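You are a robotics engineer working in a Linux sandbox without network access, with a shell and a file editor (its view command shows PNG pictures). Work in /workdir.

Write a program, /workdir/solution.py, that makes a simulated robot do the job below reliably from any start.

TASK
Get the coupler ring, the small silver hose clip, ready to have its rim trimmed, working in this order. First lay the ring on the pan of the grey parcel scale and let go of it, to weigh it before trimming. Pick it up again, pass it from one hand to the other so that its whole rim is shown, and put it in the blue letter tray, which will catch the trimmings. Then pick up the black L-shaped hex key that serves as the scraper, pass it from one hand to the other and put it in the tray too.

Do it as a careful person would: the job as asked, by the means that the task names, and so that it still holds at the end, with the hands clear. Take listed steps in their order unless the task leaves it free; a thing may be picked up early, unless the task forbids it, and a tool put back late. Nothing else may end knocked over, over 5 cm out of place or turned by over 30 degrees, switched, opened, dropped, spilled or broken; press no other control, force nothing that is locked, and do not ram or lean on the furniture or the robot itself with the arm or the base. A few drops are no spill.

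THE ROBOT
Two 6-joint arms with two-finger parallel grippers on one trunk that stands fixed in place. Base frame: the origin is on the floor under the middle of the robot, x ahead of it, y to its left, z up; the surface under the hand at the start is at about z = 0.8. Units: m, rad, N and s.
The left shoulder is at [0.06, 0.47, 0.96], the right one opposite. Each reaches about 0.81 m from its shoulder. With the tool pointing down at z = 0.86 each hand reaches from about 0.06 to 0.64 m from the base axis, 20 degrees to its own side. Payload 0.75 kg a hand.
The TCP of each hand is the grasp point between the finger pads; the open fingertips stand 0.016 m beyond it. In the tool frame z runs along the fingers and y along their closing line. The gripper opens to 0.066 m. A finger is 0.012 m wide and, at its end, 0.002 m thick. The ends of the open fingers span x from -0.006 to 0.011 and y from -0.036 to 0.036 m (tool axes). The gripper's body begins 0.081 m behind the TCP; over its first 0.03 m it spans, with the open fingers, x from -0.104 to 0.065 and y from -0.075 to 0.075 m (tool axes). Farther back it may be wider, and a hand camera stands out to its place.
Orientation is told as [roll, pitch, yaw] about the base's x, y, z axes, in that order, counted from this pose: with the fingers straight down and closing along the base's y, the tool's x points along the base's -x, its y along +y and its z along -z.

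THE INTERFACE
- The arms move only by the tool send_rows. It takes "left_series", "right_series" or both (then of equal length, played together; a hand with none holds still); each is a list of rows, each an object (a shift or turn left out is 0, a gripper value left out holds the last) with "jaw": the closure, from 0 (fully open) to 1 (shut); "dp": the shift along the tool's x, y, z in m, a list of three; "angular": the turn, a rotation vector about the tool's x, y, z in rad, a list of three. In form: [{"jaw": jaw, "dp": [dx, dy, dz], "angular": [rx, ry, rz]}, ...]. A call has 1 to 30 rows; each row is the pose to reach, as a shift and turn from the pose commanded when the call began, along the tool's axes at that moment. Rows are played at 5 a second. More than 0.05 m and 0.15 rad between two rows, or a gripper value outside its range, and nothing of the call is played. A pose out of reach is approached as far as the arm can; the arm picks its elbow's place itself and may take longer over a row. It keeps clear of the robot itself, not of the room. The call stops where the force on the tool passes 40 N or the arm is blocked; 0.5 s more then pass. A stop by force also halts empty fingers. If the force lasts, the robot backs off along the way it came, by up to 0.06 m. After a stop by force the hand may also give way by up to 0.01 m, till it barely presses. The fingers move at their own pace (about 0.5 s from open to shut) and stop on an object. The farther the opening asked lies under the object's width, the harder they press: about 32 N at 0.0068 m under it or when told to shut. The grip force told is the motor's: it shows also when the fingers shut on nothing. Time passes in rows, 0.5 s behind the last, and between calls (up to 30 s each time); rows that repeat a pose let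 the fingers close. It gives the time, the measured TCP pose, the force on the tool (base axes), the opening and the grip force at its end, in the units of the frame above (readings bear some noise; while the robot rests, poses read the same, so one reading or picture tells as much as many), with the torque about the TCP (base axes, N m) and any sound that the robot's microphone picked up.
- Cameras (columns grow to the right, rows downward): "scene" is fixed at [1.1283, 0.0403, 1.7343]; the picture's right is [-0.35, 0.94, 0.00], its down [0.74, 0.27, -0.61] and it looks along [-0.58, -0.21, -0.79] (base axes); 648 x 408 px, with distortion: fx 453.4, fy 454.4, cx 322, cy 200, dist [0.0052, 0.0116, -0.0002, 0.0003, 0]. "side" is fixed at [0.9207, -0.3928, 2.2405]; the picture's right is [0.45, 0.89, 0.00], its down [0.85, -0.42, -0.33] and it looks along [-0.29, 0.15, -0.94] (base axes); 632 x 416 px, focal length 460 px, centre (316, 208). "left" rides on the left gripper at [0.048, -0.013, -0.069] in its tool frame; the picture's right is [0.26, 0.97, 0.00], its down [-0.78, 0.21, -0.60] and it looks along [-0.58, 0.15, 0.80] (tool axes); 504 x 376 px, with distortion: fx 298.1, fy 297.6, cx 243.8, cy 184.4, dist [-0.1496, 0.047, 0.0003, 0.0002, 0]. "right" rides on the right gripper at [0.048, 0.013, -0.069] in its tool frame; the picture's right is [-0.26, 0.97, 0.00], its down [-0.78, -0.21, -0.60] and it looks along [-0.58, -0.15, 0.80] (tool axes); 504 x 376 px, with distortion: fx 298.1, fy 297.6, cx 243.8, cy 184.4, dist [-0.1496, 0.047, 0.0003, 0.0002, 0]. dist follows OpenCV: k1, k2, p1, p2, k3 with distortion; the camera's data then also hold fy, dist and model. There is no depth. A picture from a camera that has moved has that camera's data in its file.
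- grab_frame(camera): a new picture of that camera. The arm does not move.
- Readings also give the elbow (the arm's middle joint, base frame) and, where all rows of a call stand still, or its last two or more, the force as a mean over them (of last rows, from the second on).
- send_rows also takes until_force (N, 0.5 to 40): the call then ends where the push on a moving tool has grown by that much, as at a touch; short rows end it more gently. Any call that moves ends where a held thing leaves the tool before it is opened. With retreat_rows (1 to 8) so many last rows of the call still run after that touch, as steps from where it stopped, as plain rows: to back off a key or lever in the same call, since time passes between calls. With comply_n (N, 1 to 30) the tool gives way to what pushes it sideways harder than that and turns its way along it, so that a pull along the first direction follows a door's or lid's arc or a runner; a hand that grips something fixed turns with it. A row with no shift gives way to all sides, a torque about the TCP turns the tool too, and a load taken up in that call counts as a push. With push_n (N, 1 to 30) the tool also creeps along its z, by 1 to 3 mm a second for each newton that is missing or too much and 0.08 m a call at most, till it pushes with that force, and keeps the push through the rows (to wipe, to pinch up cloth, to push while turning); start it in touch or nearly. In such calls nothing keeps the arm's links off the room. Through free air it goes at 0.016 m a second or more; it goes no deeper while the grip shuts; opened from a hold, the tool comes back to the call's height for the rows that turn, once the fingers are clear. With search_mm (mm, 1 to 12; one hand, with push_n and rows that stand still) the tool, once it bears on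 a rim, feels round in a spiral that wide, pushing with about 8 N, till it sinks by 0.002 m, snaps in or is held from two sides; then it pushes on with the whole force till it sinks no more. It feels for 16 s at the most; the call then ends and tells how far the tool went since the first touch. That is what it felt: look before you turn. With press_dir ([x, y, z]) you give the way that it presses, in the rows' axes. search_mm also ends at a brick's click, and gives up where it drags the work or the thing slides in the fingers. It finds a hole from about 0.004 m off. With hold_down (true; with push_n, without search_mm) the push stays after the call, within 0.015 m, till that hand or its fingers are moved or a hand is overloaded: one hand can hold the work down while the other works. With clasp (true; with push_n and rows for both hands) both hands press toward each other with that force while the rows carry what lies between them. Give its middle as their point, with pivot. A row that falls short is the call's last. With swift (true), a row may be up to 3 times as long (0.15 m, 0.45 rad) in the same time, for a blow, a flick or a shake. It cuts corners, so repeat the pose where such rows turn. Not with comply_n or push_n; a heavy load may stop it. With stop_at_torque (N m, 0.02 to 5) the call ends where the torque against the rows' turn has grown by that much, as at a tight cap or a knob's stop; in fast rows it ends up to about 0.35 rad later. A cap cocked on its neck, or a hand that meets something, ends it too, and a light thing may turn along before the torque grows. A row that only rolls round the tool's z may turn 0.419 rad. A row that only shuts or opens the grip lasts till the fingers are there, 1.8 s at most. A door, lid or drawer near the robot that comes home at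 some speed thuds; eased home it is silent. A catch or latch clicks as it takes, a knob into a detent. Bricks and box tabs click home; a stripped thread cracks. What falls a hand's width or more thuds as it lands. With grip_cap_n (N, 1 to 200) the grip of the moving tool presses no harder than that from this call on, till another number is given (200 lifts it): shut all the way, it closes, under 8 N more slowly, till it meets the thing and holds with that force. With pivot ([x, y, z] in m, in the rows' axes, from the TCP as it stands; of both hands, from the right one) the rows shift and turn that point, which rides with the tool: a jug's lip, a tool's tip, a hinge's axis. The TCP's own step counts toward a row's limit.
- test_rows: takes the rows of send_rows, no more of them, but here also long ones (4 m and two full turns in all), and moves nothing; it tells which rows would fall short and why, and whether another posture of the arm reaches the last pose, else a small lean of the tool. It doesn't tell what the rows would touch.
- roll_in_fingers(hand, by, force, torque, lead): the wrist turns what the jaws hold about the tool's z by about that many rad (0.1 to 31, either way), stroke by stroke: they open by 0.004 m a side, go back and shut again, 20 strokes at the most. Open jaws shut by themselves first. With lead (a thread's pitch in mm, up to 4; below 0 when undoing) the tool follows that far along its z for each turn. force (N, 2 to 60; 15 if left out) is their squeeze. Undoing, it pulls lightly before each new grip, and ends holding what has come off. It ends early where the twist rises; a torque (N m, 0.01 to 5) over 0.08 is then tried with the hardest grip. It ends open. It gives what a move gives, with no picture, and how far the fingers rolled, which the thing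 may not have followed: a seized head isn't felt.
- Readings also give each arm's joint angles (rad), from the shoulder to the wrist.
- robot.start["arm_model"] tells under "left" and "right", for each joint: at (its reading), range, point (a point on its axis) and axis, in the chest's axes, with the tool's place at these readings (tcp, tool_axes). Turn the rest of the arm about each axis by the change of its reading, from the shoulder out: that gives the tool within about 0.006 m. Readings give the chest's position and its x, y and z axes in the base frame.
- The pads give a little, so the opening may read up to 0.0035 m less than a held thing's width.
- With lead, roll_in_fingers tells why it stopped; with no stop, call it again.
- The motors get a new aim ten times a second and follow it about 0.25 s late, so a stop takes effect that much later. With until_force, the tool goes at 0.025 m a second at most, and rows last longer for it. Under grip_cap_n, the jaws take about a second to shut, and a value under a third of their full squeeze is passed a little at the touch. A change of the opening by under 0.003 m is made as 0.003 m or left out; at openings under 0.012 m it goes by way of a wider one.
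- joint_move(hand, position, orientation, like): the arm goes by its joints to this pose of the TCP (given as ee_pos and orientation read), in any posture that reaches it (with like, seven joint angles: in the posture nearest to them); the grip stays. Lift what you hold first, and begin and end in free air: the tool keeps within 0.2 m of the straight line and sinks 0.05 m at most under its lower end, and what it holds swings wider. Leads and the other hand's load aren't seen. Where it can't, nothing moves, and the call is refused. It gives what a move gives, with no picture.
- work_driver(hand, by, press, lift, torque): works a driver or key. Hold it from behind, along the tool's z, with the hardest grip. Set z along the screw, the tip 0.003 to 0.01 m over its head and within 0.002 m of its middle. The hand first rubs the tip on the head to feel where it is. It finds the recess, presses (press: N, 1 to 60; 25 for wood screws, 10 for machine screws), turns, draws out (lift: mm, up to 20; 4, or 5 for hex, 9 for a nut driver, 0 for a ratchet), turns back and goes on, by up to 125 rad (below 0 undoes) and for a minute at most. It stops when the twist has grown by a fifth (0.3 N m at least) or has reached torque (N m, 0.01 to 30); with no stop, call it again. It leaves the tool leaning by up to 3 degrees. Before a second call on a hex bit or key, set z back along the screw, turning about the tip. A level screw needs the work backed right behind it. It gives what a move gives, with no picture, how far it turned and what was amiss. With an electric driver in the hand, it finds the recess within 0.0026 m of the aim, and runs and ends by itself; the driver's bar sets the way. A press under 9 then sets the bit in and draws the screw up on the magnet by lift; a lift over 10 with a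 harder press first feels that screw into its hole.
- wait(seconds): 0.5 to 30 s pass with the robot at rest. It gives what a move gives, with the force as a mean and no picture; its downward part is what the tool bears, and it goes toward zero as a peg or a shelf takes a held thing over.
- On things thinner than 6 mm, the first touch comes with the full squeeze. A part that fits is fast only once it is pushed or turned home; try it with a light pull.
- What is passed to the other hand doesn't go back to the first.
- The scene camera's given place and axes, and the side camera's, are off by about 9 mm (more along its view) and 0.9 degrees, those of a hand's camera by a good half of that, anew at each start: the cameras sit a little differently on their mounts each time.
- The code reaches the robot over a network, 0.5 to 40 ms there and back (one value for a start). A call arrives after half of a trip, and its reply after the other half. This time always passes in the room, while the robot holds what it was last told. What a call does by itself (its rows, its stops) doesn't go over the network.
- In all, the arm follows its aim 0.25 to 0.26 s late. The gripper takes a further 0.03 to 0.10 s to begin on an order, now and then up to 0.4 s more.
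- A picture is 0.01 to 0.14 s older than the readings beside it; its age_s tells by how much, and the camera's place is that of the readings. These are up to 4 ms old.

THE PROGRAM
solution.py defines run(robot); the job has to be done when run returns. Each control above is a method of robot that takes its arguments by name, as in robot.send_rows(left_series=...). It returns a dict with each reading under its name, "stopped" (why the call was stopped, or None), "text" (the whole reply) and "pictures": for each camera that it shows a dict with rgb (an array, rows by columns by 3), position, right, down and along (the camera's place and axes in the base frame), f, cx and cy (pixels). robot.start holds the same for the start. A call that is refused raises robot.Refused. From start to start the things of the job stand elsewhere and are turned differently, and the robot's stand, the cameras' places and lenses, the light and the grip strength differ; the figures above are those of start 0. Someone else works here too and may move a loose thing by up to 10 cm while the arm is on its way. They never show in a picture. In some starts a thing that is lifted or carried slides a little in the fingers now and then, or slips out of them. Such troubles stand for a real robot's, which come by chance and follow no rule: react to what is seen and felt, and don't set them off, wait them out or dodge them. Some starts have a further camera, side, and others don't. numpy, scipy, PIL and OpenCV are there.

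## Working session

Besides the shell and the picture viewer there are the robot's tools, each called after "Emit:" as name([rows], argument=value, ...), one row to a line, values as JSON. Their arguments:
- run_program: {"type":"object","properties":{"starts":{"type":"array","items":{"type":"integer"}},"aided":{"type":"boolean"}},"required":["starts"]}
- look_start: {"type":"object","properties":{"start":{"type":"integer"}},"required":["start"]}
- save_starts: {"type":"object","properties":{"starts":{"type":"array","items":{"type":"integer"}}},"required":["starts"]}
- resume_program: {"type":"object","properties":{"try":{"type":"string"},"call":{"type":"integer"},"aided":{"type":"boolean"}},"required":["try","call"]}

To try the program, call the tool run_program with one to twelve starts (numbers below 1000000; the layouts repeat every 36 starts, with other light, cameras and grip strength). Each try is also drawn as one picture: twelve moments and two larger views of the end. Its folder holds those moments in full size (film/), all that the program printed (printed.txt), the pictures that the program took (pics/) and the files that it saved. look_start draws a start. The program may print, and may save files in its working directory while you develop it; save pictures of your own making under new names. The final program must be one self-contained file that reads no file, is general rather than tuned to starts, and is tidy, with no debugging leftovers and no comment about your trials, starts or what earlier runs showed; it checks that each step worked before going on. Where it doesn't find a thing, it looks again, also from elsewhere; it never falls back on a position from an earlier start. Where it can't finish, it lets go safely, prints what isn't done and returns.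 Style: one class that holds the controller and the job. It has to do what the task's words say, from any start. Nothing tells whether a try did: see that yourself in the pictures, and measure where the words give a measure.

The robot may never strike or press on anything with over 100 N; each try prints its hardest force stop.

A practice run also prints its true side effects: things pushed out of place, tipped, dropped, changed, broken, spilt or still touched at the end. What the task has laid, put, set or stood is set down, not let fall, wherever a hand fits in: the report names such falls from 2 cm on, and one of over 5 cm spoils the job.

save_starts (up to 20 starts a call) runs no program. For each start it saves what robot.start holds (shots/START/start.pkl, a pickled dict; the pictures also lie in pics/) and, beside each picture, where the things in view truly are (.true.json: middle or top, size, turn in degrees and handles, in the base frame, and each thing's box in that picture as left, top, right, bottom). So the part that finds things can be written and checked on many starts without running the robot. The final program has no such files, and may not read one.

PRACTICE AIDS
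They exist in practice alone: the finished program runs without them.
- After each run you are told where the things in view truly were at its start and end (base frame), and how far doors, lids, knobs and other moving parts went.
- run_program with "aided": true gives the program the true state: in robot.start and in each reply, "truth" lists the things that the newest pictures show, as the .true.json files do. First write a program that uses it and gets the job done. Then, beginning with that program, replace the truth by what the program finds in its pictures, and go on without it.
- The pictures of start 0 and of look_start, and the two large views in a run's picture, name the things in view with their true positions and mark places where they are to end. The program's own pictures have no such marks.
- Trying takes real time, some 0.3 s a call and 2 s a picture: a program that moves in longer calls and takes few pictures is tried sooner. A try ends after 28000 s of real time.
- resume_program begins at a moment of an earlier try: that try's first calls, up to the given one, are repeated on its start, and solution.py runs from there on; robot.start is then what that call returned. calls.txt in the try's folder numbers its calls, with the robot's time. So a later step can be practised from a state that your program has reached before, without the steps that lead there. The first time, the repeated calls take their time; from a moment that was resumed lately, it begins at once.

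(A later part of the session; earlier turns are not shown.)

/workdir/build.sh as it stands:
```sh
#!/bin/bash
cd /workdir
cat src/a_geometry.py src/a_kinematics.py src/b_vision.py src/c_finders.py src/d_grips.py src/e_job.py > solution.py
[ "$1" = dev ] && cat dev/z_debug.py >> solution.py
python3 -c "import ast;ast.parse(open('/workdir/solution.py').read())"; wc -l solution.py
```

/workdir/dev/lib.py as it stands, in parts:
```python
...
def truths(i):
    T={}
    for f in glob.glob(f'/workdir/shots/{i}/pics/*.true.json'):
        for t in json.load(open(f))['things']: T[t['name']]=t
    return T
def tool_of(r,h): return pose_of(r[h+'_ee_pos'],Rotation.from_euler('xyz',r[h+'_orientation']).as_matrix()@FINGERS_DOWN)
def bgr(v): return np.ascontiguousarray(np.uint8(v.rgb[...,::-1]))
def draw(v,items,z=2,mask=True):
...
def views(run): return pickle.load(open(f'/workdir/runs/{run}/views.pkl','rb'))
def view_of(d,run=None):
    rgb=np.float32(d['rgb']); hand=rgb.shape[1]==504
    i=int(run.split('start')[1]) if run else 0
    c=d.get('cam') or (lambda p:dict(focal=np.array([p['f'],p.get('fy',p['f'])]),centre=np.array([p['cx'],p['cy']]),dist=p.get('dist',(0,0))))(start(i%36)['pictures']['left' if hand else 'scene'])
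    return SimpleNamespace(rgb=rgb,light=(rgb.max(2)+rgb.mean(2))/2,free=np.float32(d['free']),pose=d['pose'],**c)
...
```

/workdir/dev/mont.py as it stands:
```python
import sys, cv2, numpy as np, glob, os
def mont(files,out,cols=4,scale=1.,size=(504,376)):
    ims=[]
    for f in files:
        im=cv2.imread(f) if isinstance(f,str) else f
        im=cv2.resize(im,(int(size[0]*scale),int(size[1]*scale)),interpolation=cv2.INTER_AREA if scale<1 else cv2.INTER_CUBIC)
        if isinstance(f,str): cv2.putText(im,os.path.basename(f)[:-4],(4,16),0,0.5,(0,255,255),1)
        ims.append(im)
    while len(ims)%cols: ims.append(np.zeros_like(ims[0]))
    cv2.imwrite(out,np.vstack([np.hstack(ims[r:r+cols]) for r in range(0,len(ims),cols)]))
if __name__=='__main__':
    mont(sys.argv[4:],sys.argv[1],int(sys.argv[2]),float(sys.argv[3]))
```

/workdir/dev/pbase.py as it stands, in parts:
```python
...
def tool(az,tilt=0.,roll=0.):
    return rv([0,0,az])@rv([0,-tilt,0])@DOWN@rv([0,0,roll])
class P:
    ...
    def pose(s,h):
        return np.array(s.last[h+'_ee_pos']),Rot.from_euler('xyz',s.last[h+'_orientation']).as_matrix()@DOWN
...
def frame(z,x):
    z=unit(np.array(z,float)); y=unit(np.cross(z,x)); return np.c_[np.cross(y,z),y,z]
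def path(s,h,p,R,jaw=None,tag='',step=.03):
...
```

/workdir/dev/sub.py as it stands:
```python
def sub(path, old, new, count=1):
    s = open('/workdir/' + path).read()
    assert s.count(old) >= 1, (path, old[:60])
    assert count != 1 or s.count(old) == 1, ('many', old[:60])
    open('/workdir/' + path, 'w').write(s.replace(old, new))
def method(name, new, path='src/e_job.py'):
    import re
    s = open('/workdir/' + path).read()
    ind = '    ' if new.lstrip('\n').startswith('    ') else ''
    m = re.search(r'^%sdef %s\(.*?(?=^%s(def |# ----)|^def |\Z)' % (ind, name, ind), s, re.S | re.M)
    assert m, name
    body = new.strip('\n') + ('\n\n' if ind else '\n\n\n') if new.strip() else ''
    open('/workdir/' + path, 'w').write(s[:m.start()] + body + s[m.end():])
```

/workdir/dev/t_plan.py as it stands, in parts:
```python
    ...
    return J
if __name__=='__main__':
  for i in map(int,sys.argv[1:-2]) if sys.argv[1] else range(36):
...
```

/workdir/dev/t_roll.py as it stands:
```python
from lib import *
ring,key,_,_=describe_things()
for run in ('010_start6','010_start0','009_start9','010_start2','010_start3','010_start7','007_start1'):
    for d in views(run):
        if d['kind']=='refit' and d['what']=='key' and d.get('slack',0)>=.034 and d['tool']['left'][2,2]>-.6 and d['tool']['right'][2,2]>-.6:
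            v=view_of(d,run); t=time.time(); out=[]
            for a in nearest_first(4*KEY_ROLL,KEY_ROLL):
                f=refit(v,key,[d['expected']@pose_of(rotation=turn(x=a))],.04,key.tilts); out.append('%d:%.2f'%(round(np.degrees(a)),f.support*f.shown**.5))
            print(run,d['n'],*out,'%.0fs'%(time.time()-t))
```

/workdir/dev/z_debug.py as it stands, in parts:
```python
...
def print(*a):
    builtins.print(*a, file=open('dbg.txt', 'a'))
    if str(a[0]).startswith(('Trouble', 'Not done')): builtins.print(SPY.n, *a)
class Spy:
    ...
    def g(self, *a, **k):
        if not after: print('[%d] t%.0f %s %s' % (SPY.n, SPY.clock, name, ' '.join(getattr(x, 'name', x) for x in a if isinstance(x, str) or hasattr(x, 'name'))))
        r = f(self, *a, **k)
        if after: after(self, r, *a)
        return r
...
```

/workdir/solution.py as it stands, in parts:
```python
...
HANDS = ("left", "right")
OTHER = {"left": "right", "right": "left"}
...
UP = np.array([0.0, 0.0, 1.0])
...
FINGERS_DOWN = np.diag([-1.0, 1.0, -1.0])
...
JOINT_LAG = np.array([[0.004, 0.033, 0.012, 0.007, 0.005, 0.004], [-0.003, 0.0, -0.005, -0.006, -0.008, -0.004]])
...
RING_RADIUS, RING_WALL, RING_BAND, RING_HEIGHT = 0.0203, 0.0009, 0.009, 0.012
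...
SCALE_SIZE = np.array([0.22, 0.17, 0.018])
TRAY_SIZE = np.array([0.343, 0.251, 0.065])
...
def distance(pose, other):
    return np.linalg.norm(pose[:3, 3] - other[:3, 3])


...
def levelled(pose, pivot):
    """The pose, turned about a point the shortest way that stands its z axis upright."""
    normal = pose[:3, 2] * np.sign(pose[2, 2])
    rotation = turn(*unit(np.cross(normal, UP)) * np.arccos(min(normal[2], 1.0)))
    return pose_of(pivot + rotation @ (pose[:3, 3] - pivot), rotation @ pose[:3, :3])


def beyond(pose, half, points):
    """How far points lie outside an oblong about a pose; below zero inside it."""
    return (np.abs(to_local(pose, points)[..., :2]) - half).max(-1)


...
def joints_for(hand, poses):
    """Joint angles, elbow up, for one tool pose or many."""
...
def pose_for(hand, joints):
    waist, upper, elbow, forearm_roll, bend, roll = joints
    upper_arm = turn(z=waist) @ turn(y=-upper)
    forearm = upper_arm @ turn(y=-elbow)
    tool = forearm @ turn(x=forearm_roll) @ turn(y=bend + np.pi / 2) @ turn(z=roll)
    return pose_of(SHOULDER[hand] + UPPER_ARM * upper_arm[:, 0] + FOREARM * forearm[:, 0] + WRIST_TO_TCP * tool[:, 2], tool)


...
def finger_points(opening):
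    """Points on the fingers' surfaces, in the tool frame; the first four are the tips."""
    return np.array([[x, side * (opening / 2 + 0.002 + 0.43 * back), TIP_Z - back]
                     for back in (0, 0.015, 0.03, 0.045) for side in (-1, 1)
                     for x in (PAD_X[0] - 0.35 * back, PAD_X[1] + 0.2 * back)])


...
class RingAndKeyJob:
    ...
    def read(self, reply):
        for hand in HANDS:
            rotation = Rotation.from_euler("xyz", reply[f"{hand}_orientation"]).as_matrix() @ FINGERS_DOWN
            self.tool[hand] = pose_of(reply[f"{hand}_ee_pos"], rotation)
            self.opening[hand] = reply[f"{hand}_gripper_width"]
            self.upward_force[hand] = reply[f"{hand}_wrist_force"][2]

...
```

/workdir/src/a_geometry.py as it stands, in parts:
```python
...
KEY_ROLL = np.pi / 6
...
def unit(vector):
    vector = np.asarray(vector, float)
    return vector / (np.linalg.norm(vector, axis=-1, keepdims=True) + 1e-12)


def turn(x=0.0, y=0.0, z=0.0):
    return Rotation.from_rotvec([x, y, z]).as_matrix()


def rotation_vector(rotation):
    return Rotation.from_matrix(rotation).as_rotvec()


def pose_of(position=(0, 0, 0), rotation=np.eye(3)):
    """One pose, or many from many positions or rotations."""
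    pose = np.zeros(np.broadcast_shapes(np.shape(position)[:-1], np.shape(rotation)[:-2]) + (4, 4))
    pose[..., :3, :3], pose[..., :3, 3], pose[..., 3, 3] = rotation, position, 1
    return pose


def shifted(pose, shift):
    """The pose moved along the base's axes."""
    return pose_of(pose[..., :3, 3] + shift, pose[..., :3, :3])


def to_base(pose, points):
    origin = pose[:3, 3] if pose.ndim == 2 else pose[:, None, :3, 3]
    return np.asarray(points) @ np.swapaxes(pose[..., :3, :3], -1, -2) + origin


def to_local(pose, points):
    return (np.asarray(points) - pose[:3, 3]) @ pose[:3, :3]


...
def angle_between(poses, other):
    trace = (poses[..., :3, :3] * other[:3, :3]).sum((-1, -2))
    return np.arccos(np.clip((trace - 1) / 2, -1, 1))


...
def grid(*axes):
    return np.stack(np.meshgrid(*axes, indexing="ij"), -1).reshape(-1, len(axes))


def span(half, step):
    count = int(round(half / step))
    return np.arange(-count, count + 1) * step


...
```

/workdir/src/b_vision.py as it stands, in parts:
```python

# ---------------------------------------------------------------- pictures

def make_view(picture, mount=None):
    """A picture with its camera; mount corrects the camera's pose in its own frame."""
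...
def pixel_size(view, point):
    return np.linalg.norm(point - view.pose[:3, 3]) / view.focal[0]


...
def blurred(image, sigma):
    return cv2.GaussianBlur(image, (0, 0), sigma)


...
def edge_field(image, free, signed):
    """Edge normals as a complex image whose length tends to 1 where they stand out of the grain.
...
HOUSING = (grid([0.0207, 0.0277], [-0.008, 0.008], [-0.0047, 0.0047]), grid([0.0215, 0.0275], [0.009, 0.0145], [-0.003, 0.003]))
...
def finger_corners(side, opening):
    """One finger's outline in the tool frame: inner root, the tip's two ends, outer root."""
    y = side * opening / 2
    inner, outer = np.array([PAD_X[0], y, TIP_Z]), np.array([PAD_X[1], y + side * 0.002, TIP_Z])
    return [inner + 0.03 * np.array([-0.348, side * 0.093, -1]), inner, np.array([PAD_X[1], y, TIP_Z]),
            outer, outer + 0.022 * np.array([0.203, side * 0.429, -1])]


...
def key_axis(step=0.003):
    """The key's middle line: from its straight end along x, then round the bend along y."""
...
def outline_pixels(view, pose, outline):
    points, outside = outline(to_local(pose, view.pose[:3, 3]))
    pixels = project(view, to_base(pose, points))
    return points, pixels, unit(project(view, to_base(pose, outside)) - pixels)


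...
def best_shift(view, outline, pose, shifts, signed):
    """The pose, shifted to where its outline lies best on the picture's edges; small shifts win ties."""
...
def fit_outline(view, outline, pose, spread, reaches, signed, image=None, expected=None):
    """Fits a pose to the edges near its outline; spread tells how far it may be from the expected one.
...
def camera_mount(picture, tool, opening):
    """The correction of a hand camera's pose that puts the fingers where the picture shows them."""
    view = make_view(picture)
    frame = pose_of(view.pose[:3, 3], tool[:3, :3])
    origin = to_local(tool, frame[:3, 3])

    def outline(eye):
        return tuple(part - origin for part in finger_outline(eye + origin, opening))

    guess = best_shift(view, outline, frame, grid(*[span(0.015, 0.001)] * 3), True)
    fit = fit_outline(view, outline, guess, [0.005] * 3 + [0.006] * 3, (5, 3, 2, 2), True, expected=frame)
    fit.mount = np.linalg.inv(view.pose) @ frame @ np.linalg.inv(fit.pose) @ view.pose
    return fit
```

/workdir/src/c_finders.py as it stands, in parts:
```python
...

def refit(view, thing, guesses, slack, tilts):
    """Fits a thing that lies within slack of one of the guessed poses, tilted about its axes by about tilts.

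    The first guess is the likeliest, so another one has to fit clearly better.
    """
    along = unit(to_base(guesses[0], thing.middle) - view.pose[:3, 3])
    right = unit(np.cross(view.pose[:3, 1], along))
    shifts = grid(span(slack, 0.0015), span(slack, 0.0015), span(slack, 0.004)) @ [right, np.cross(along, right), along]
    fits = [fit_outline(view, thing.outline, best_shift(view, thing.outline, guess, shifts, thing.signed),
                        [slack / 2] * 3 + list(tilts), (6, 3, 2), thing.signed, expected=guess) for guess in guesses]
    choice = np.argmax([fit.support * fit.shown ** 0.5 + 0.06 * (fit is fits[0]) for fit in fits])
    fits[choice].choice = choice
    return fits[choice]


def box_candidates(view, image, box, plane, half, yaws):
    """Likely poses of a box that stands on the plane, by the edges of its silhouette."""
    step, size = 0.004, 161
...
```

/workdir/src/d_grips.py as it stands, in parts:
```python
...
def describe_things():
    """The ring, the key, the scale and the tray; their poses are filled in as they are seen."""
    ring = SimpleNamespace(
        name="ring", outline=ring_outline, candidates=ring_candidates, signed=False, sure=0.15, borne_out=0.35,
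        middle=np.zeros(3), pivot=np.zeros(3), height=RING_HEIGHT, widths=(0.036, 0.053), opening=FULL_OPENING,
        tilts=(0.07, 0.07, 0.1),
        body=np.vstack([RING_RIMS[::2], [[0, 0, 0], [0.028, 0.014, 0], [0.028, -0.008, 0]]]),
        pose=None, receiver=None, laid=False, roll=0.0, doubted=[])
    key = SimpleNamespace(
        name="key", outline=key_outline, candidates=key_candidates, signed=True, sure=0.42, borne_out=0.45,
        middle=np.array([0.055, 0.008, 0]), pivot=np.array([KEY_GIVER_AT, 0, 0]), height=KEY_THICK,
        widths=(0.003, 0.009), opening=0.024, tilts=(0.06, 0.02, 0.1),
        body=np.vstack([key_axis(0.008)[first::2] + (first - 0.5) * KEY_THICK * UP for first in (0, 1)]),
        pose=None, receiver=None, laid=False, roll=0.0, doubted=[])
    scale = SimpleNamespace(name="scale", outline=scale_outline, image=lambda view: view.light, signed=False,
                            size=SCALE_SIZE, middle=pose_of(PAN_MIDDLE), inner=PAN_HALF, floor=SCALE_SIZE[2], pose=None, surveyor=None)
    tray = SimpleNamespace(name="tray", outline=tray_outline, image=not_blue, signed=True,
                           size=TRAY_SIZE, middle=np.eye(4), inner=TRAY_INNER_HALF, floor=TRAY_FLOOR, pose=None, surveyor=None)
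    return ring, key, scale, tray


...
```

```bash
cd /workdir && cat > /tmp/t.py <<'E'
import sys; sys.path.insert(0,'/workdir/dev')
from lib import *
ring,key,_,_=describe_things(); run='010_start6'; ims=[]
for d in views(run):
    if d['n'] in (149,168) and d['kind']=='refit':
        v=view_of(d,run); g=d['expected']@pose_of(rotation=turn(x=KEY_ROLL)); it=[(g,key_outline,(255,0,0))]
        for z,c in ((0,(0,0,255)),(.08,(0,255,0)),(-.08,(0,255,255))):
            f=refit(v,key,[g@pose_of([.05,0,0],turn(z=z))@pose_of([-.05,0,0])],.04,key.tilts); it.append((f.pose,key_outline,c))
            print(d['n'],z,round(f.support,2),round(f.shown,2),((to_base(f.pose,key.middle)-to_base(g,key.middle))*1e3).round(0),np.degrees(rotation_vector(g[:3,:3].T@f.pose[:3,:3])).round(0))
        ims.append(draw(v,it,2)[:500,200:800])
cv2.imwrite('v/a.png',np.hstack(ims))
E
python3 /tmp/t.py
```

```text
149 0 0.57 1.0 [-12. -11.  10.] [-0. -0.  1.]
149 0.08 0.86 1.0 [-10.  -6. -27.] [-2.  0.  3.]
149 -0.08 0.45 1.0 [-7.  9. -9.] [ 1.  0. -3.]
168 0 0.86 1.0 [ -9.   1. -19.] [-2.  1.  3.]
168 0.08 0.87 1.0 [-10.  -5. -26.] [-2.  0.  3.]
168 -0.08 0.42 1.0 [-6. 10. -8.] [ 1.  0. -4.]
```

View /workdir/v/a.png

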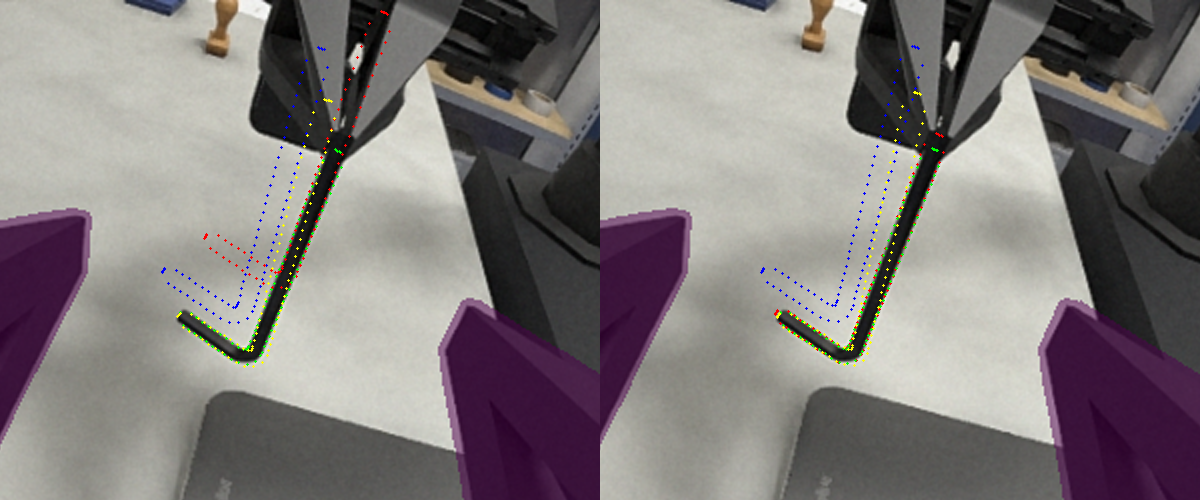

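```bash
cd /workdir && cat > /tmp/e4.py <<'E'
import sys; sys.path.insert(0,'/workdir/dev')
from sub import sub, method
V='src/b_vision.py'
method('best_shift','''def best_shift(view, outline, poses, shifts, signed):
    """One of the poses, shifted to where its outline lies best on the picture's edges; small shifts win ties."""
    field = edge_field(view.light, view.free, signed)
    field = blurred(np.dstack([field.real, field.imag]), max(0.7, 0.0007 / pixel_size(view, poses[0][:3, 3])))
    size, scores = (shifts ** 2).sum(1), []
    parts = np.array_split(np.float32(shifts @ view.pose[:3, :3]), len(shifts) // 1000 + 1)
    for pose in poses:
        points, _, normals = outline_pixels(view, pose, outline)
        points = np.float32(to_local(view.pose, to_base(pose, points)))
        normals = (normals @ [1, 1j]) ** (1 if signed else 2)
        weights = np.float32(np.column_stack([normals.real, normals.imag])).ravel() / len(normals)
        matches = [cv2.remap(field, *through_lens(view, *(part.T[:, :, None] + points.T[:, None])), cv2.INTER_LINEAR)
                   .reshape(len(part), -1) @ weights for part in parts]
        scores.append(np.concatenate(matches) * (1 - 0.2 * size / size.max()))
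    which, where = np.unravel_index(np.argmax(scores), np.shape(scores))
    return shifted(poses[which], shifts[where])
''',V)
method('project','''def through_lens(view, x, y, z):
    """Columns and rows of points given in the camera's frame."""
    x, y = x / np.maximum(z, 1e-3), y / np.maximum(z, 1e-3)
    r2 = np.minimum(x * x + y * y, 2.0)
    bend = 1 + r2 * (float(view.dist[0]) + r2 * float(view.dist[1]))
    return tuple(flat * bend * float(focal) + float(centre) for flat, focal, centre in zip((x, y), view.focal, view.centre))


def project(view, points):
    return np.stack(through_lens(view, *np.moveaxis(to_local(view.pose, points), -1, 0)), -1)
''',V)
sub(V,'best_shift(view, outline, frame, grid','best_shift(view, outline, [frame], grid')
method('refit','''def refit(view, thing, guesses, slack, tilts):
    """Fits a thing that lies within slack of one of the guessed poses, tilted about its axes by about tilts.

    The first guess is the likeliest, so another one has to fit the better the farther it is turned from that.
    """
    along = unit(to_base(guesses[0], thing.middle) - view.pose[:3, 3])
    right = unit(np.cross(view.pose[:3, 1], along))
    shifts = grid(span(slack, 0.0015), span(slack, 0.0015), span(slack, 0.004)) @ [right, np.cross(along, right), along]
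    turns = [pose_of(thing.middle, turn(z=angle)) @ pose_of(-thing.middle) for angle in thing.turns]
    fits = []
    for choice, guess in enumerate(guesses):
        start = best_shift(view, thing.outline, guess @ turns, shifts, thing.signed)
        fit = fit_outline(view, thing.outline, start, [slack / 2] * 3 + list(tilts), (6, 3, 2), thing.signed, expected=guess)
        fit.choice, fit.doubt = choice, 0.04 * (choice > 0) + 0.05 * angle_between(guess, guesses[0])
        fits.append(fit)
    return max(fits, key=lambda fit: fit.support * fit.shown ** 0.5 - fit.doubt)
''','src/c_finders.py')
sub('src/d_grips.py','tilts=(0.07, 0.07, 0.1),','tilts=(0.07, 0.07, 0.1), turns=[0.0],')
sub('src/d_grips.py','tilts=(0.06, 0.02, 0.1),','tilts=(0.06, 0.02, 0.1), turns=span(0.1, 0.05),')
E
python3 /tmp/e4.py && python3 dev/t_roll.py && ./build.sh dev && python3 dev/names.py
```

```text
010_start6 134 0:0.62 -30:0.63 30:0.85 -60:0.66 60:0.56 -90:0.66 90:0.64 -120:0.63 120:0.60 6s
010_start6 149 0:0.65 -30:0.62 30:0.86 -60:0.64 60:0.58 -90:0.67 90:0.65 -120:0.64 120:0.60 6s
010_start6 168 0:0.64 -30:0.63 30:0.88 -60:0.64 60:0.56 -90:0.67 90:0.63 -120:0.66 120:0.57 6s
010_start0 201 0:0.74 -30:0.57 30:0.58 -60:0.56 60:0.59 -90:0.62 90:0.67 -120:0.52 120:0.49 6s
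009_start9 128 0:0.66 -30:0.54 30:0.53 -60:0.51 60:0.52 -90:0.54 90:0.65 -120:0.49 120:0.48 6s
010_start2 132 0:0.90 -30:0.72 30:0.72 -60:0.62 60:0.62 -90:0.67 90:0.83 -120:0.65 120:0.60 6s
010_start3 135 0:0.82 -30:0.70 30:0.61 -60:0.66 60:0.62 -90:0.66 90:0.79 -120:0.60 120:0.60 6s
010_start7 139 0:0.71 -30:0.60 30:0.54 -60:0.56 60:0.50 -90:0.43 90:0.55 -120:0.45 120:0.49 6s
1482 solution.py
undefined set()
no such attr set() unused methods set()
unused set()
long lines 19
```

Emit:
run_program(starts=[0,4,6,5,10,11], aided=true)

```text
start 0: the program crashed; ended at 1 s after 2 calls; force stops 0; side effects: none; picture: runs/012_start0/film.png
truly, at the start (base frame, m): hose clip middle [0.337, 0.019, 0.806], turned -90.0 degrees; parcel scale pan top [0.353, -0.27, 0.818], turned -90.0 degrees; rack letter tray top [0.751, -0.181, 0.804], turned 48.0 degrees; hex key middle [0.303, -0.105, 0.802], turned -147.0 degrees; parcel scale tare button middle [0.249, -0.325, 0.819], slid to -0.0 (shut 0.0, open 0.002); parcel scale middle [0.335, -0.27, 0.809], turned -90.0 degrees
truly, at the end (base frame, m): hose clip middle [0.337, 0.019, 0.806], turned -90.0 degrees; parcel scale pan top [0.353, -0.27, 0.818], turned -90.0 degrees; rack letter tray top [0.751, -0.181, 0.804], turned 48.0 degrees; hex key middle [0.303, -0.105, 0.802], turned -147.0 degrees; parcel scale tare button middle [0.249, -0.325, 0.819], slid to -0.0 (shut 0.0, open 0.002); parcel scale middle [0.335, -0.27, 0.809], turned -90.0 degrees
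truly, parts that move: parcel scale tare button slides from 0 (shut) to 2 (open) mm: -0 at the start, -0 to -0 on the way, -0 at the end
solution.py:411: RuntimeWarning: divide by zero encountered in scalar divide
  field = blurred(np.dstack([field.real, field.imag]), max(0.7, 0.0007 / pixel_size(view, poses[0][:3, 3])))
Traceback (most recent call last):
  File "solution.py", line 1479, in run
    try: JOB.run()
         ~~~~~~~^^
  File "solution.py", line 726, in run
    while steps and self.attempt(*steps[0]):
                    ~~~~~~~~~~~~^^^^^^^^^^^
  File "solution.py", line 737, in attempt
    step()
    ~~~~^^
  File "solution.py", line 746, in get_ready
    self.calibrate(hand)
    ~~~~~~~~~~~~~~^^^^^^
  File "solution.py", line 1089, in calibrate
    fit = camera_mount(picture, make_view(picture).pose @ np.linalg.inv(self.camera_on_tool[hand]), self.opening[hand])
  File "solution.py", line 483, in camera_mount
    guess = best_shift(view, outline, [frame], grid(*[span(0.015, 0.001)] * 3), True)
  File "solution.py", line 411, in best_shift
    field = blurred(np.dstack([field.real, field.imag]), max(0.7, 0.0007 / pixel_size(view, poses[0][:3, 3])))
  File "solution.py", line 259, in blurred
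    return cv2.GaussianBlur(image, (0, 0), sigma)
           ~~~~~~~~~~~~~~~~^^^^^^^^^^^^^^^^^^^^^^
cv2.error: OpenCV(4.12.0) /io/opencv/modules/imgproc/src/smooth.dispatch.cpp:293: error: (-215:Assertion failed) ksize.width > 0 && ksize.width % 2 == 1 && ksize.height > 0 && ksize.height % 2 == 1 in function 'createGaussianKernels'

start 4: the program crashed; ended at 1 s after 2 calls; force stops 0; side effects: none; picture: runs/012_start4/film.png
truly, at the start (base frame, m): hose clip middle [0.337, 0.156, 0.806], turned -116.0 degrees; parcel scale pan top [0.343, -0.259, 0.818], turned -90.0 degrees; rack letter tray top [0.71, -0.125, 0.804], turned 47.0 degrees; hex key middle [0.289, 0.039, 0.802], turned -5.0 degrees; parcel scale middle [0.325, -0.259, 0.809], turned -90.0 degrees; parcel scale tare button middle [0.239, -0.314, 0.819], slid to -0.0 (shut 0.0, open 0.002)
truly, at the end (base frame, m): hose clip middle [0.337, 0.156, 0.806], turned -116.0 degrees; parcel scale pan top [0.343, -0.259, 0.818], turned -90.0 degrees; rack letter tray top [0.71, -0.125, 0.804], turned 47.0 degrees; hex key middle [0.289, 0.039, 0.802], turned -5.0 degrees; parcel scale middle [0.325, -0.259, 0.809], turned -90.0 degrees; parcel scale tare button middle [0.239, -0.314, 0.819], slid to -0.0 (shut 0.0, open 0.002)
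truly, parts that move: parcel scale tare button slides from 0 (shut) to 2 (open) mm: -0 at the start, -0 to -0 on the way, -0 at the end
solution.py:411: RuntimeWarning: divide by zero encountered in scalar divide
  field = blurred(np.dstack([field.real, field.imag]), max(0.7, 0.0007 / pixel_size(view, poses[0][:3, 3])))
Traceback (most recent call last):
  File "solution.py", line 1479, in run
    try: JOB.run()
         ~~~~~~~^^
  File "solution.py", line 726, in run
    while steps and self.attempt(*steps[0]):
                    ~~~~~~~~~~~~^^^^^^^^^^^
  File "solution.py", line 737, in attempt
    step()
    ~~~~^^
  File "solution.py", line 746, in get_ready
    self.calibrate(hand)
    ~~~~~~~~~~~~~~^^^^^^
  File "solution.py", line 1089, in calibrate
    fit = camera_mount(picture, make_view(picture).pose @ np.linalg.inv(self.camera_on_tool[hand]), self.opening[hand])
  File "solution.py", line 483, in camera_mount
    guess = best_shift(view, outline, [frame], grid(*[span(0.015, 0.001)] * 3), True)
  File "solution.py", line 411, in best_shift
    field = blurred(np.dstack([field.real, field.imag]), max(0.7, 0.0007 / pixel_size(view, poses[0][:3, 3])))
  File "solution.py", line 259, in blurred
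    return cv2.GaussianBlur(image, (0, 0), sigma)
           ~~~~~~~~~~~~~~~~^^^^^^^^^^^^^^^^^^^^^^
cv2.error: OpenCV(4.12.0) /io/opencv/modules/imgproc/src/smooth.dispatch.cpp:293: error: (-215:Assertion failed) ksize.width > 0 && ksize.width % 2 == 1 && ksize.height > 0 && ksize.height % 2 == 1 in function 'createGaussianKernels'

start 6: the program crashed; ended at 1 s after 2 calls; force stops 0; side effects: none; picture: runs/012_start6/film.png
truly, at the start (base frame, m): hose clip middle [0.343, 0.272, 0.806], turned 44.0 degrees; parcel scale pan top [0.343, 0.003, 0.818], turned -90.0 degrees; rack letter tray top [0.723, 0.151, 0.804], turned -47.0 degrees; hex key middle [0.37, 0.161, 0.802], turned 78.0 degrees; parcel scale tare button middle [0.239, -0.052, 0.819], slid to -0.0 (shut 0.0, open 0.002); parcel scale middle [0.325, 0.003, 0.809], turned -90.0 degrees
truly, at the end (base frame, m): hose clip middle [0.343, 0.272, 0.806], turned 44.0 degrees; parcel scale pan top [0.343, 0.003, 0.818], turned -90.0 degrees; rack letter tray top [0.723, 0.151, 0.804], turned -47.0 degrees; hex key middle [0.37, 0.161, 0.802], turned 78.0 degrees; parcel scale tare button middle [0.239, -0.052, 0.819], slid to -0.0 (shut 0.0, open 0.002); parcel scale middle [0.325, 0.003, 0.809], turned -90.0 degrees
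truly, parts that move: parcel scale tare button slides from 0 (shut) to 2 (open) mm: -0 at the start, -0 to -0 on the way, -0 at the end
solution.py:411: RuntimeWarning: divide by zero encountered in scalar divide
  field = blurred(np.dstack([field.real, field.imag]), max(0.7, 0.0007 / pixel_size(view, poses[0][:3, 3])))
Traceback (most recent call last):
  File "solution.py", line 1479, in run
    try: JOB.run()
         ~~~~~~~^^
  File "solution.py", line 726, in run
    while steps and self.attempt(*steps[0]):
                    ~~~~~~~~~~~~^^^^^^^^^^^
  File "solution.py", line 737, in attempt
    step()
    ~~~~^^
  File "solution.py", line 746, in get_ready
    self.calibrate(hand)
    ~~~~~~~~~~~~~~^^^^^^
  File "solution.py", line 1089, in calibrate
    fit = camera_mount(picture, make_view(picture).pose @ np.linalg.inv(self.camera_on_tool[hand]), self.opening[hand])
  File "solution.py", line 483, in camera_mount
    guess = best_shift(view, outline, [frame], grid(*[span(0.015, 0.001)] * 3), True)
  File "solution.py", line 411, in best_shift
    field = blurred(np.dstack([field.real, field.imag]), max(0.7, 0.0007 / pixel_size(view, poses[0][:3, 3])))
  File "solution.py", line 259, in blurred
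    return cv2.GaussianBlur(image, (0, 0), sigma)
           ~~~~~~~~~~~~~~~~^^^^^^^^^^^^^^^^^^^^^^
cv2.error: OpenCV(4.12.0) /io/opencv/modules/imgproc/src/smooth.dispatch.cpp:293: error: (-215:Assertion failed) ksize.width > 0 && ksize.width % 2 == 1 && ksize.height > 0 && ksize.height % 2 == 1 in function 'createGaussianKernels'

start 5: the program crashed; ended at 1 s after 2 calls; force stops 0; side effects: none; picture: runs/012_start5/film.png
truly, at the start (base frame, m): hose clip middle [0.223, 0.108, 0.806], turned -174.0 degrees; parcel scale pan top [0.343, -0.162, 0.818], turned -90.0 degrees; rack letter tray top [0.634, -0.011, 0.804], turned 168.0 degrees; hex key middle [0.334, 0.071, 0.802], turned 157.0 degrees; parcel scale middle [0.325, -0.162, 0.809], turned -90.0 degrees; parcel scale tare button middle [0.239, -0.217, 0.819], slid to -0.0 (shut 0.0, open 0.002); letter tray middle [0.634, -0.011, 0.832], turned 168.0 degrees
truly, at the end (base frame, m): hose clip middle [0.223, 0.108, 0.806], turned -174.0 degrees; parcel scale pan top [0.343, -0.162, 0.818], turned -90.0 degrees; rack letter tray top [0.634, -0.011, 0.804], turned 168.0 degrees; hex key middle [0.334, 0.071, 0.802], turned 157.0 degrees; parcel scale middle [0.325, -0.162, 0.809], turned -90.0 degrees; parcel scale tare button middle [0.239, -0.217, 0.819], slid to -0.0 (shut 0.0, open 0.002); letter tray middle [0.634, -0.011, 0.832], turned 168.0 degrees
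truly, parts that move: parcel scale tare button slides from 0 (shut) to 2 (open) mm: -0 at the start, -0 to -0 on the way, -0 at the end
solution.py:411: RuntimeWarning: divide by zero encountered in scalar divide
  field = blurred(np.dstack([field.real, field.imag]), max(0.7, 0.0007 / pixel_size(view, poses[0][:3, 3])))
Traceback (most recent call last):
  File "solution.py", line 1479, in run
    try: JOB.run()
         ~~~~~~~^^
  File "solution.py", line 726, in run
    while steps and self.attempt(*steps[0]):
                    ~~~~~~~~~~~~^^^^^^^^^^^
  File "solution.py", line 737, in attempt
    step()
    ~~~~^^
  File "solution.py", line 746, in get_ready
    self.calibrate(hand)
    ~~~~~~~~~~~~~~^^^^^^
  File "solution.py", line 1089, in calibrate
    fit = camera_mount(picture, make_view(picture).pose @ np.linalg.inv(self.camera_on_tool[hand]), self.opening[hand])
  File "solution.py", line 483, in camera_mount
    guess = best_shift(view, outline, [frame], grid(*[span(0.015, 0.001)] * 3), True)
  File "solution.py", line 411, in best_shift
    field = blurred(np.dstack([field.real, field.imag]), max(0.7, 0.0007 / pixel_size(view, poses[0][:3, 3])))
  File "solution.py", line 259, in blurred
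    return cv2.GaussianBlur(image, (0, 0), sigma)
           ~~~~~~~~~~~~~~~~^^^^^^^^^^^^^^^^^^^^^^
cv2.error: OpenCV(4.12.0) /io/opencv/modules/imgproc/src/smooth.dispatch.cpp:293: error: (-215:Assertion failed) ksize.width > 0 && ksize.width % 2 == 1 && ksize.height > 0 && ksize.height % 2 == 1 in function 'createGaussianKernels'

start 10: the program crashed; ended at 1 s after 2 calls; force stops 0; side effects: none; picture: runs/012_start10/film.png
truly, at the start (base frame, m): hose clip middle [0.395, 0.103, 0.806], turned -30.0 degrees; parcel scale pan top [0.343, -0.286, 0.818], turned -90.0 degrees; rack letter tray top [0.689, -0.155, 0.804], turned 52.0 degrees; hex key middle [0.223, -0.059, 0.802], turned -91.0 degrees; parcel scale middle [0.325, -0.286, 0.809], turned -90.0 degrees; parcel scale tare button middle [0.239, -0.341, 0.819], slid to -0.0 (shut 0.0, open 0.002); letter tray middle [0.689, -0.155, 0.832], turned 52.0 degrees
truly, at the end (base frame, m): hose clip middle [0.395, 0.103, 0.806], turned -30.0 degrees; parcel scale pan top [0.343, -0.286, 0.818], turned -90.0 degrees; rack letter tray top [0.689, -0.155, 0.804], turned 52.0 degrees; hex key middle [0.223, -0.059, 0.802], turned -91.0 degrees; parcel scale middle [0.325, -0.286, 0.809], turned -90.0 degrees; parcel scale tare button middle [0.239, -0.341, 0.819], slid to -0.0 (shut 0.0, open 0.002); letter tray middle [0.689, -0.155, 0.832], turned 52.0 degrees
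truly, parts that move: parcel scale tare button slides from 0 (shut) to 2 (open) mm: -0 at the start, -0 to -0 on the way, -0 at the end
solution.py:411: RuntimeWarning: divide by zero encountered in scalar divide
  field = blurred(np.dstack([field.real, field.imag]), max(0.7, 0.0007 / pixel_size(view, poses[0][:3, 3])))
Traceback (most recent call last):
  File "solution.py", line 1479, in run
    try: JOB.run()
         ~~~~~~~^^
  File "solution.py", line 726, in run
    while steps and self.attempt(*steps[0]):
                    ~~~~~~~~~~~~^^^^^^^^^^^
  File "solution.py", line 737, in attempt
    step()
    ~~~~^^
  File "solution.py", line 746, in get_ready
    self.calibrate(hand)
    ~~~~~~~~~~~~~~^^^^^^
  File "solution.py", line 1089, in calibrate
    fit = camera_mount(picture, make_view(picture).pose @ np.linalg.inv(self.camera_on_tool[hand]), self.opening[hand])
  File "solution.py", line 483, in camera_mount
    guess = best_shift(view, outline, [frame], grid(*[span(0.015, 0.001)] * 3), True)
  File "solution.py", line 411, in best_shift
    field = blurred(np.dstack([field.real, field.imag]), max(0.7, 0.0007 / pixel_size(view, poses[0][:3, 3])))
  File "solution.py", line 259, in blurred
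    return cv2.GaussianBlur(image, (0, 0), sigma)
           ~~~~~~~~~~~~~~~~^^^^^^^^^^^^^^^^^^^^^^
cv2.error: OpenCV(4.12.0) /io/opencv/modules/imgproc/src/smooth.dispatch.cpp:293: error: (-215:Assertion failed) ksize.width > 0 && ksize.width % 2 == 1 && ksize.height > 0 && ksize.height % 2 == 1 in function 'createGaussianKernels'

start 11: the program crashed; ended at 1 s after 2 calls; force stops 0; side effects: none; picture: runs/012_start11/film.png
truly, at the start (base frame, m): hose clip middle [0.452, 0.036, 0.806], turned -78.0 degrees; parcel scale pan top [0.343, -0.266, 0.818], turned -90.0 degrees; rack letter tray top [0.71, -0.148, 0.804], turned 103.0 degrees; hex key middle [0.235, -0.048, 0.789], turned -174.0 degrees; parcel scale middle [0.325, -0.266, 0.809], turned -90.0 degrees; parcel scale tare button middle [0.239, -0.321, 0.819], slid to -0.0 (shut 0.0, open 0.002); letter tray middle [0.71, -0.148, 0.832], turned 103.0 degrees
truly, at the end (base frame, m): hose clip middle [0.452, 0.036, 0.806], turned -78.0 degrees; parcel scale pan top [0.343, -0.266, 0.818], turned -90.0 degrees; rack letter tray top [0.71, -0.148, 0.804], turned 103.0 degrees; hex key middle [0.234, -0.037, 0.789], turned -173.0 degrees; parcel scale middle [0.325, -0.266, 0.809], turned -90.0 degrees; parcel scale tare button middle [0.239, -0.321, 0.819], slid to -0.0 (shut 0.0, open 0.002); letter tray middle [0.71, -0.148, 0.832], turned 103.0 degrees
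truly, parts that move: parcel scale tare button slides from 0 (shut) to 2 (open) mm: -0 at the start, -0 to -0 on the way, -0 at the end
solution.py:411: RuntimeWarning: divide by zero encountered in scalar divide
  field = blurred(np.dstack([field.real, field.imag]), max(0.7, 0.0007 / pixel_size(view, poses[0][:3, 3])))
Traceback (most recent call last):
  File "solution.py", line 1479, in run
    try: JOB.run()
         ~~~~~~~^^
  File "solution.py", line 726, in run
    while steps and self.attempt(*steps[0]):
                    ~~~~~~~~~~~~^^^^^^^^^^^
  File "solution.py", line 737, in attempt
    step()
    ~~~~^^
  File "solution.py", line 746, in get_ready
    self.calibrate(hand)
    ~~~~~~~~~~~~~~^^^^^^
  File "solution.py", line 1089, in calibrate
    fit = camera_mount(picture, make_view(picture).pose @ np.linalg.inv(self.camera_on_tool[hand]), self.opening[hand])
  File "solution.py", line 483, in camera_mount
    guess = best_shift(view, outline, [frame], grid(*[span(0.015, 0.001)] * 3), True)
  File "solution.py", line 411, in best_shift
    field = blurred(np.dstack([field.real, field.imag]), max(0.7, 0.0007 / pixel_size(view, poses[0][:3, 3])))
  File "solution.py", line 259, in blurred
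    return cv2.GaussianBlur(image, (0, 0), sigma)
           ~~~~~~~~~~~~~~~~^^^^^^^^^^^^^^^^^^^^^^
cv2.error: OpenCV(4.12.0) /io/opencv/modules/imgproc/src/smooth.dispatch.cpp:293: error: (-215:Assertion failed) ksize.width > 0 && ksize.width % 2 == 1 && ksize.height > 0 && ksize.height % 2 == 1 in function 'createGaussianKernels'
```

```bash
cd /workdir && cat > /tmp/e5.py <<'E'
import sys; sys.path.insert(0,'/workdir/dev')
from sub import sub, method
V='src/b_vision.py'
sub(V,'''    field = blurred(np.dstack([field.real, field.imag]), max(0.7, 0.0007 / pixel_size(view, poses[0][:3, 3])))
''','''    middle = to_base(poses[0], outline_pixels(view, poses[0], outline)[0].mean(0))
    field = blurred(np.dstack([field.real, field.imag]), max(0.7, 0.0007 / pixel_size(view, middle)))
''')
E
python3 /tmp/e5.py && ./build.sh dev && cat > dev/mock.py <<'E'
"""Crude kinematic stand-in with drawn pictures: catches crashes and logic faults. usage: mock.py layout [slip call numbers]"""
import sys; sys.path.insert(0,'/workdir/dev')
from lib import *
import runpy
cv2.setNumThreads(1)
class Mock:
    class Refused(Exception): pass
    def __init__(s,i,slips):
        s.start=start(i); T=truths(i); s.slips=slips; s.n=0; s.grasps=0; s.rng=np.random.default_rng(i)
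        s.tool={h:tool_of(s.start,h) for h in HANDS}; s.aim=dict(s.tool); s.w={h:.066 for h in HANDS}; s.hold={h:None for h in HANDS}
        s.cam={h:np.linalg.inv(s.tool[h])@make_view(s.start['pictures'][h]).pose for h in HANDS}
        t=T['hose clip']; k=T['hex key']
        s.P=dict(ring=pose_of([*t['centre'][:2],.806],turn(z=np.radians(t['yaw']-90)))@pose_of([-.0035,0,0]),key=pose_of([*k['centre'][:2],.8025],turn(z=np.radians(k['yaw'])))@pose_of([-.0475,-.0155,0]))
        t=T['parcel scale']; s.scale=pose_of(t['centre'][:2]+[.8],turn(z=np.radians(t['yaw']+90)))
        t=T['rack letter tray']; s.tray=pose_of(t['top'][:2]+[.8],turn(z=np.radians(t['yaw']+90))); s.events=[]
    def floor(s,p): return .8+.018*(beyond(s.scale,SCALE_SIZE[:2]/2,p)<0)+.004*(beyond(s.tray,TRAY_SIZE[:2]/2,p)<0)
    def reply(s,text='clock:',stopped=None):
        r=dict(stopped=stopped,text=text,clock=s.n,pictures={}); s.n+=1
        for h in HANDS:
            r[h+'_ee_pos']=s.tool[h][:3,3].tolist(); r[h+'_orientation']=Rotation.from_matrix(s.tool[h][:3,:3]@FINGERS_DOWN).as_euler('xyz').tolist()
            r[h+'_gripper_width']=s.w[h]; r[h+'_wrist_force']=[0,0,0]
        return r
    def drop(s,h,jitter=0):
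        name=s.hold[h][0]; s.hold[h]=None
        if s.hold[OTHER[h]] and s.hold[OTHER[h]][0]==name: s.events.append(name+' passed'); return
        mid=to_base(s.P[name],[.05*(name=='key'),0,0]); P=shifted(levelled(s.P[name],mid),np.r_[s.rng.normal(0,1,2)*jitter,0]); mid=to_base(P,[.05*(name=='key'),0,0])
        s.P[name]=shifted(P,(s.floor(mid)+(.0025 if name=='key' else .006)-P[2,3])*UP); s.events.append('%s %s by %s on %.3f'%(name,'fell' if jitter else 'laid',h,s.floor(mid)))
    def go(s,h,aim):
        s.aim[h]=aim; j=joints_for(h,aim); j0=joints_for(h,s.tool[h]); P=pose_for(h,np.clip(j0,j-JOINT_LAG[0],j-JOINT_LAG[1]))
        tips=to_base(P,finger_points(s.w[h])[:4]); P=shifted(P,max(0,(s.floor(tips)-tips[:,2]).max())*UP); s.tool[h]=P
        if s.hold[h]: s.P[s.hold[h][0]]=P@s.hold[h][1]
    def joint_move(s,hand,position,orientation): s.go(hand,pose_of(position,Rotation.from_euler('xyz',orientation).as_matrix()@FINGERS_DOWN)); return s.reply()
    def wait(s,seconds): return s.reply()
    def send_rows(s,**kw):
        (k,rows),=kw.items(); h=k.split('_')[0]; a=last=s.aim[h]
        for r in rows:
            P=a@pose_of(r['dp'],turn(*r['angular'])); assert distance(P,last)<.0501 and angle_between(P,last)<.1501; last=P; s.go(h,P)
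            if s.hold[h] and s.grasps in s.slips and s.tool[h][2,3]>.9:
                s.slips.remove(s.grasps); s.drop(h,.03); s.w[h]=0; return s.reply('left the tool clock:','left the tool')
        if 'jaw' in r:
            w=(1-r['jaw'])*.066
            if w==0:
                for name,P in s.P.items():
                    pts=to_local(s.tool[h],to_base(P,key_axis(.001) if name=='key' else [[0,0,0]]))
                    if ((np.abs(pts-[.0035,0,.006])<[.007,s.w[h]/2-(.02 if name=='ring' else 0),.0106]).all(1)).any():
                        w=.0044 if name=='key' else .04; s.hold[h]=(name,np.linalg.inv(s.tool[h])@P); s.grasps+=1
            elif s.hold[h]: s.drop(h)
            s.w[h]=w
        return s.reply()
    def grab_frame(s,camera):
        p=dict(s.start['pictures'][camera]); s.n+=1
        if camera in HANDS:
            C=s.tool[camera]@s.cam[camera]; p.update(position=C[:3,3],right=C[:3,0],down=C[:3,1],along=C[:3,2])
        v=make_view(p); im=np.full((v.rgb.shape[0]*2,v.rgb.shape[1]*2,3),180,np.uint8)
        def poly(pts,c):
            if (to_local(v.pose,pts)[:,2]>.01).all(): cv2.fillConvexPoly(im,cv2.convexHull(np.int32(np.clip(project(v,pts)*2+.5,-3e3,3e3)*16)),c,cv2.LINE_AA,4)
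        def slab(P,lo,hi,c,n=(8,8,1)):
            d=(np.array(hi)-lo)/n
            for o in grid(*map(np.arange,n)): poly(to_base(P,lo+(o+grid([0,1],[0,1],[0,1]))*d),c)
        a,b,c=SCALE_SIZE; slab(s.scale,[-a/2,-b/2,0],[a/2,b/2,c],(120,120,120)); slab(s.scale,[-.1,-.03,c],[-.075,.03,c],(200,220,200),(1,1,1))
        a,b,c=TRAY_SIZE/[2,2,1]; B=(50,80,150)
        for lo,hi in (([-a,-b,0],[a,b,.004]),([-a,-b,0],[a,-b,c]),([-a,b,0],[a,b,c]),([a,-b,0],[a,b,c])): slab(s.tray,lo,hi,B)
        ax=key_axis(.006); ball=unit(grid(*[[-1,0,1]]*3))*.0027
        for p0,p1 in zip(ax,ax[1:]): poly(to_base(s.P['key'],np.vstack([p0+ball,p1+ball])),(25,25,25))
        R=s.P['ring']; A=np.linspace(0,2*np.pi,49); Q=[grid([a0,a1],[-.0045,.0045]) for a0,a1 in zip(A,A[1:])]; Q=[to_base(R,np.c_[RING_RADIUS*np.cos(q[:,0]),RING_RADIUS*np.sin(q[:,0]),q[:,1]]) for q in Q]
        for part in HOUSING: poly(to_base(R,part),(70,70,70))
        for q in Q: poly(q,(235,235,235))
        for q in Q: poly(q[1::2],(60,60,60)); poly(q[::2],(60,60,60))
        if camera in HANDS:
            for side in (-1,1): poly(to_base(s.tool[camera],finger_corners(side,s.w[camera])),(45,45,45))
        p['rgb']=np.uint8(np.clip(cv2.resize(im,None,fx=.5,fy=.5,interpolation=cv2.INTER_AREA)+s.rng.normal(0,2,v.rgb.shape),0,255))
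        return dict(pictures={camera:p},text='')
if __name__=='__main__':
    i=int(sys.argv[1]); m=Mock(i,[int(a) for a in sys.argv[2:]]); m.start['pictures']['scene']=m.grab_frame('scene')['pictures']['scene']
    os.makedirs('/tmp/mock%d'%i,exist_ok=True); os.chdir('/tmp/mock%d'%i); os.system('rm -f *')
    runpy.run_path('/workdir/solution.py')['run'](m); print(i,'calls',m.n,m.events)
E
time python3 dev/mock.py 3 2>&1 | tail -12
```

```text
1483 solution.py
3 calls 184 ['ring laid by left on 0.818', 'ring passed', 'ring laid by right on 0.804', 'key passed', 'key laid by right on 0.804']
real	0m45.422s
user	0m46.322s
sys	0m0.452s
```

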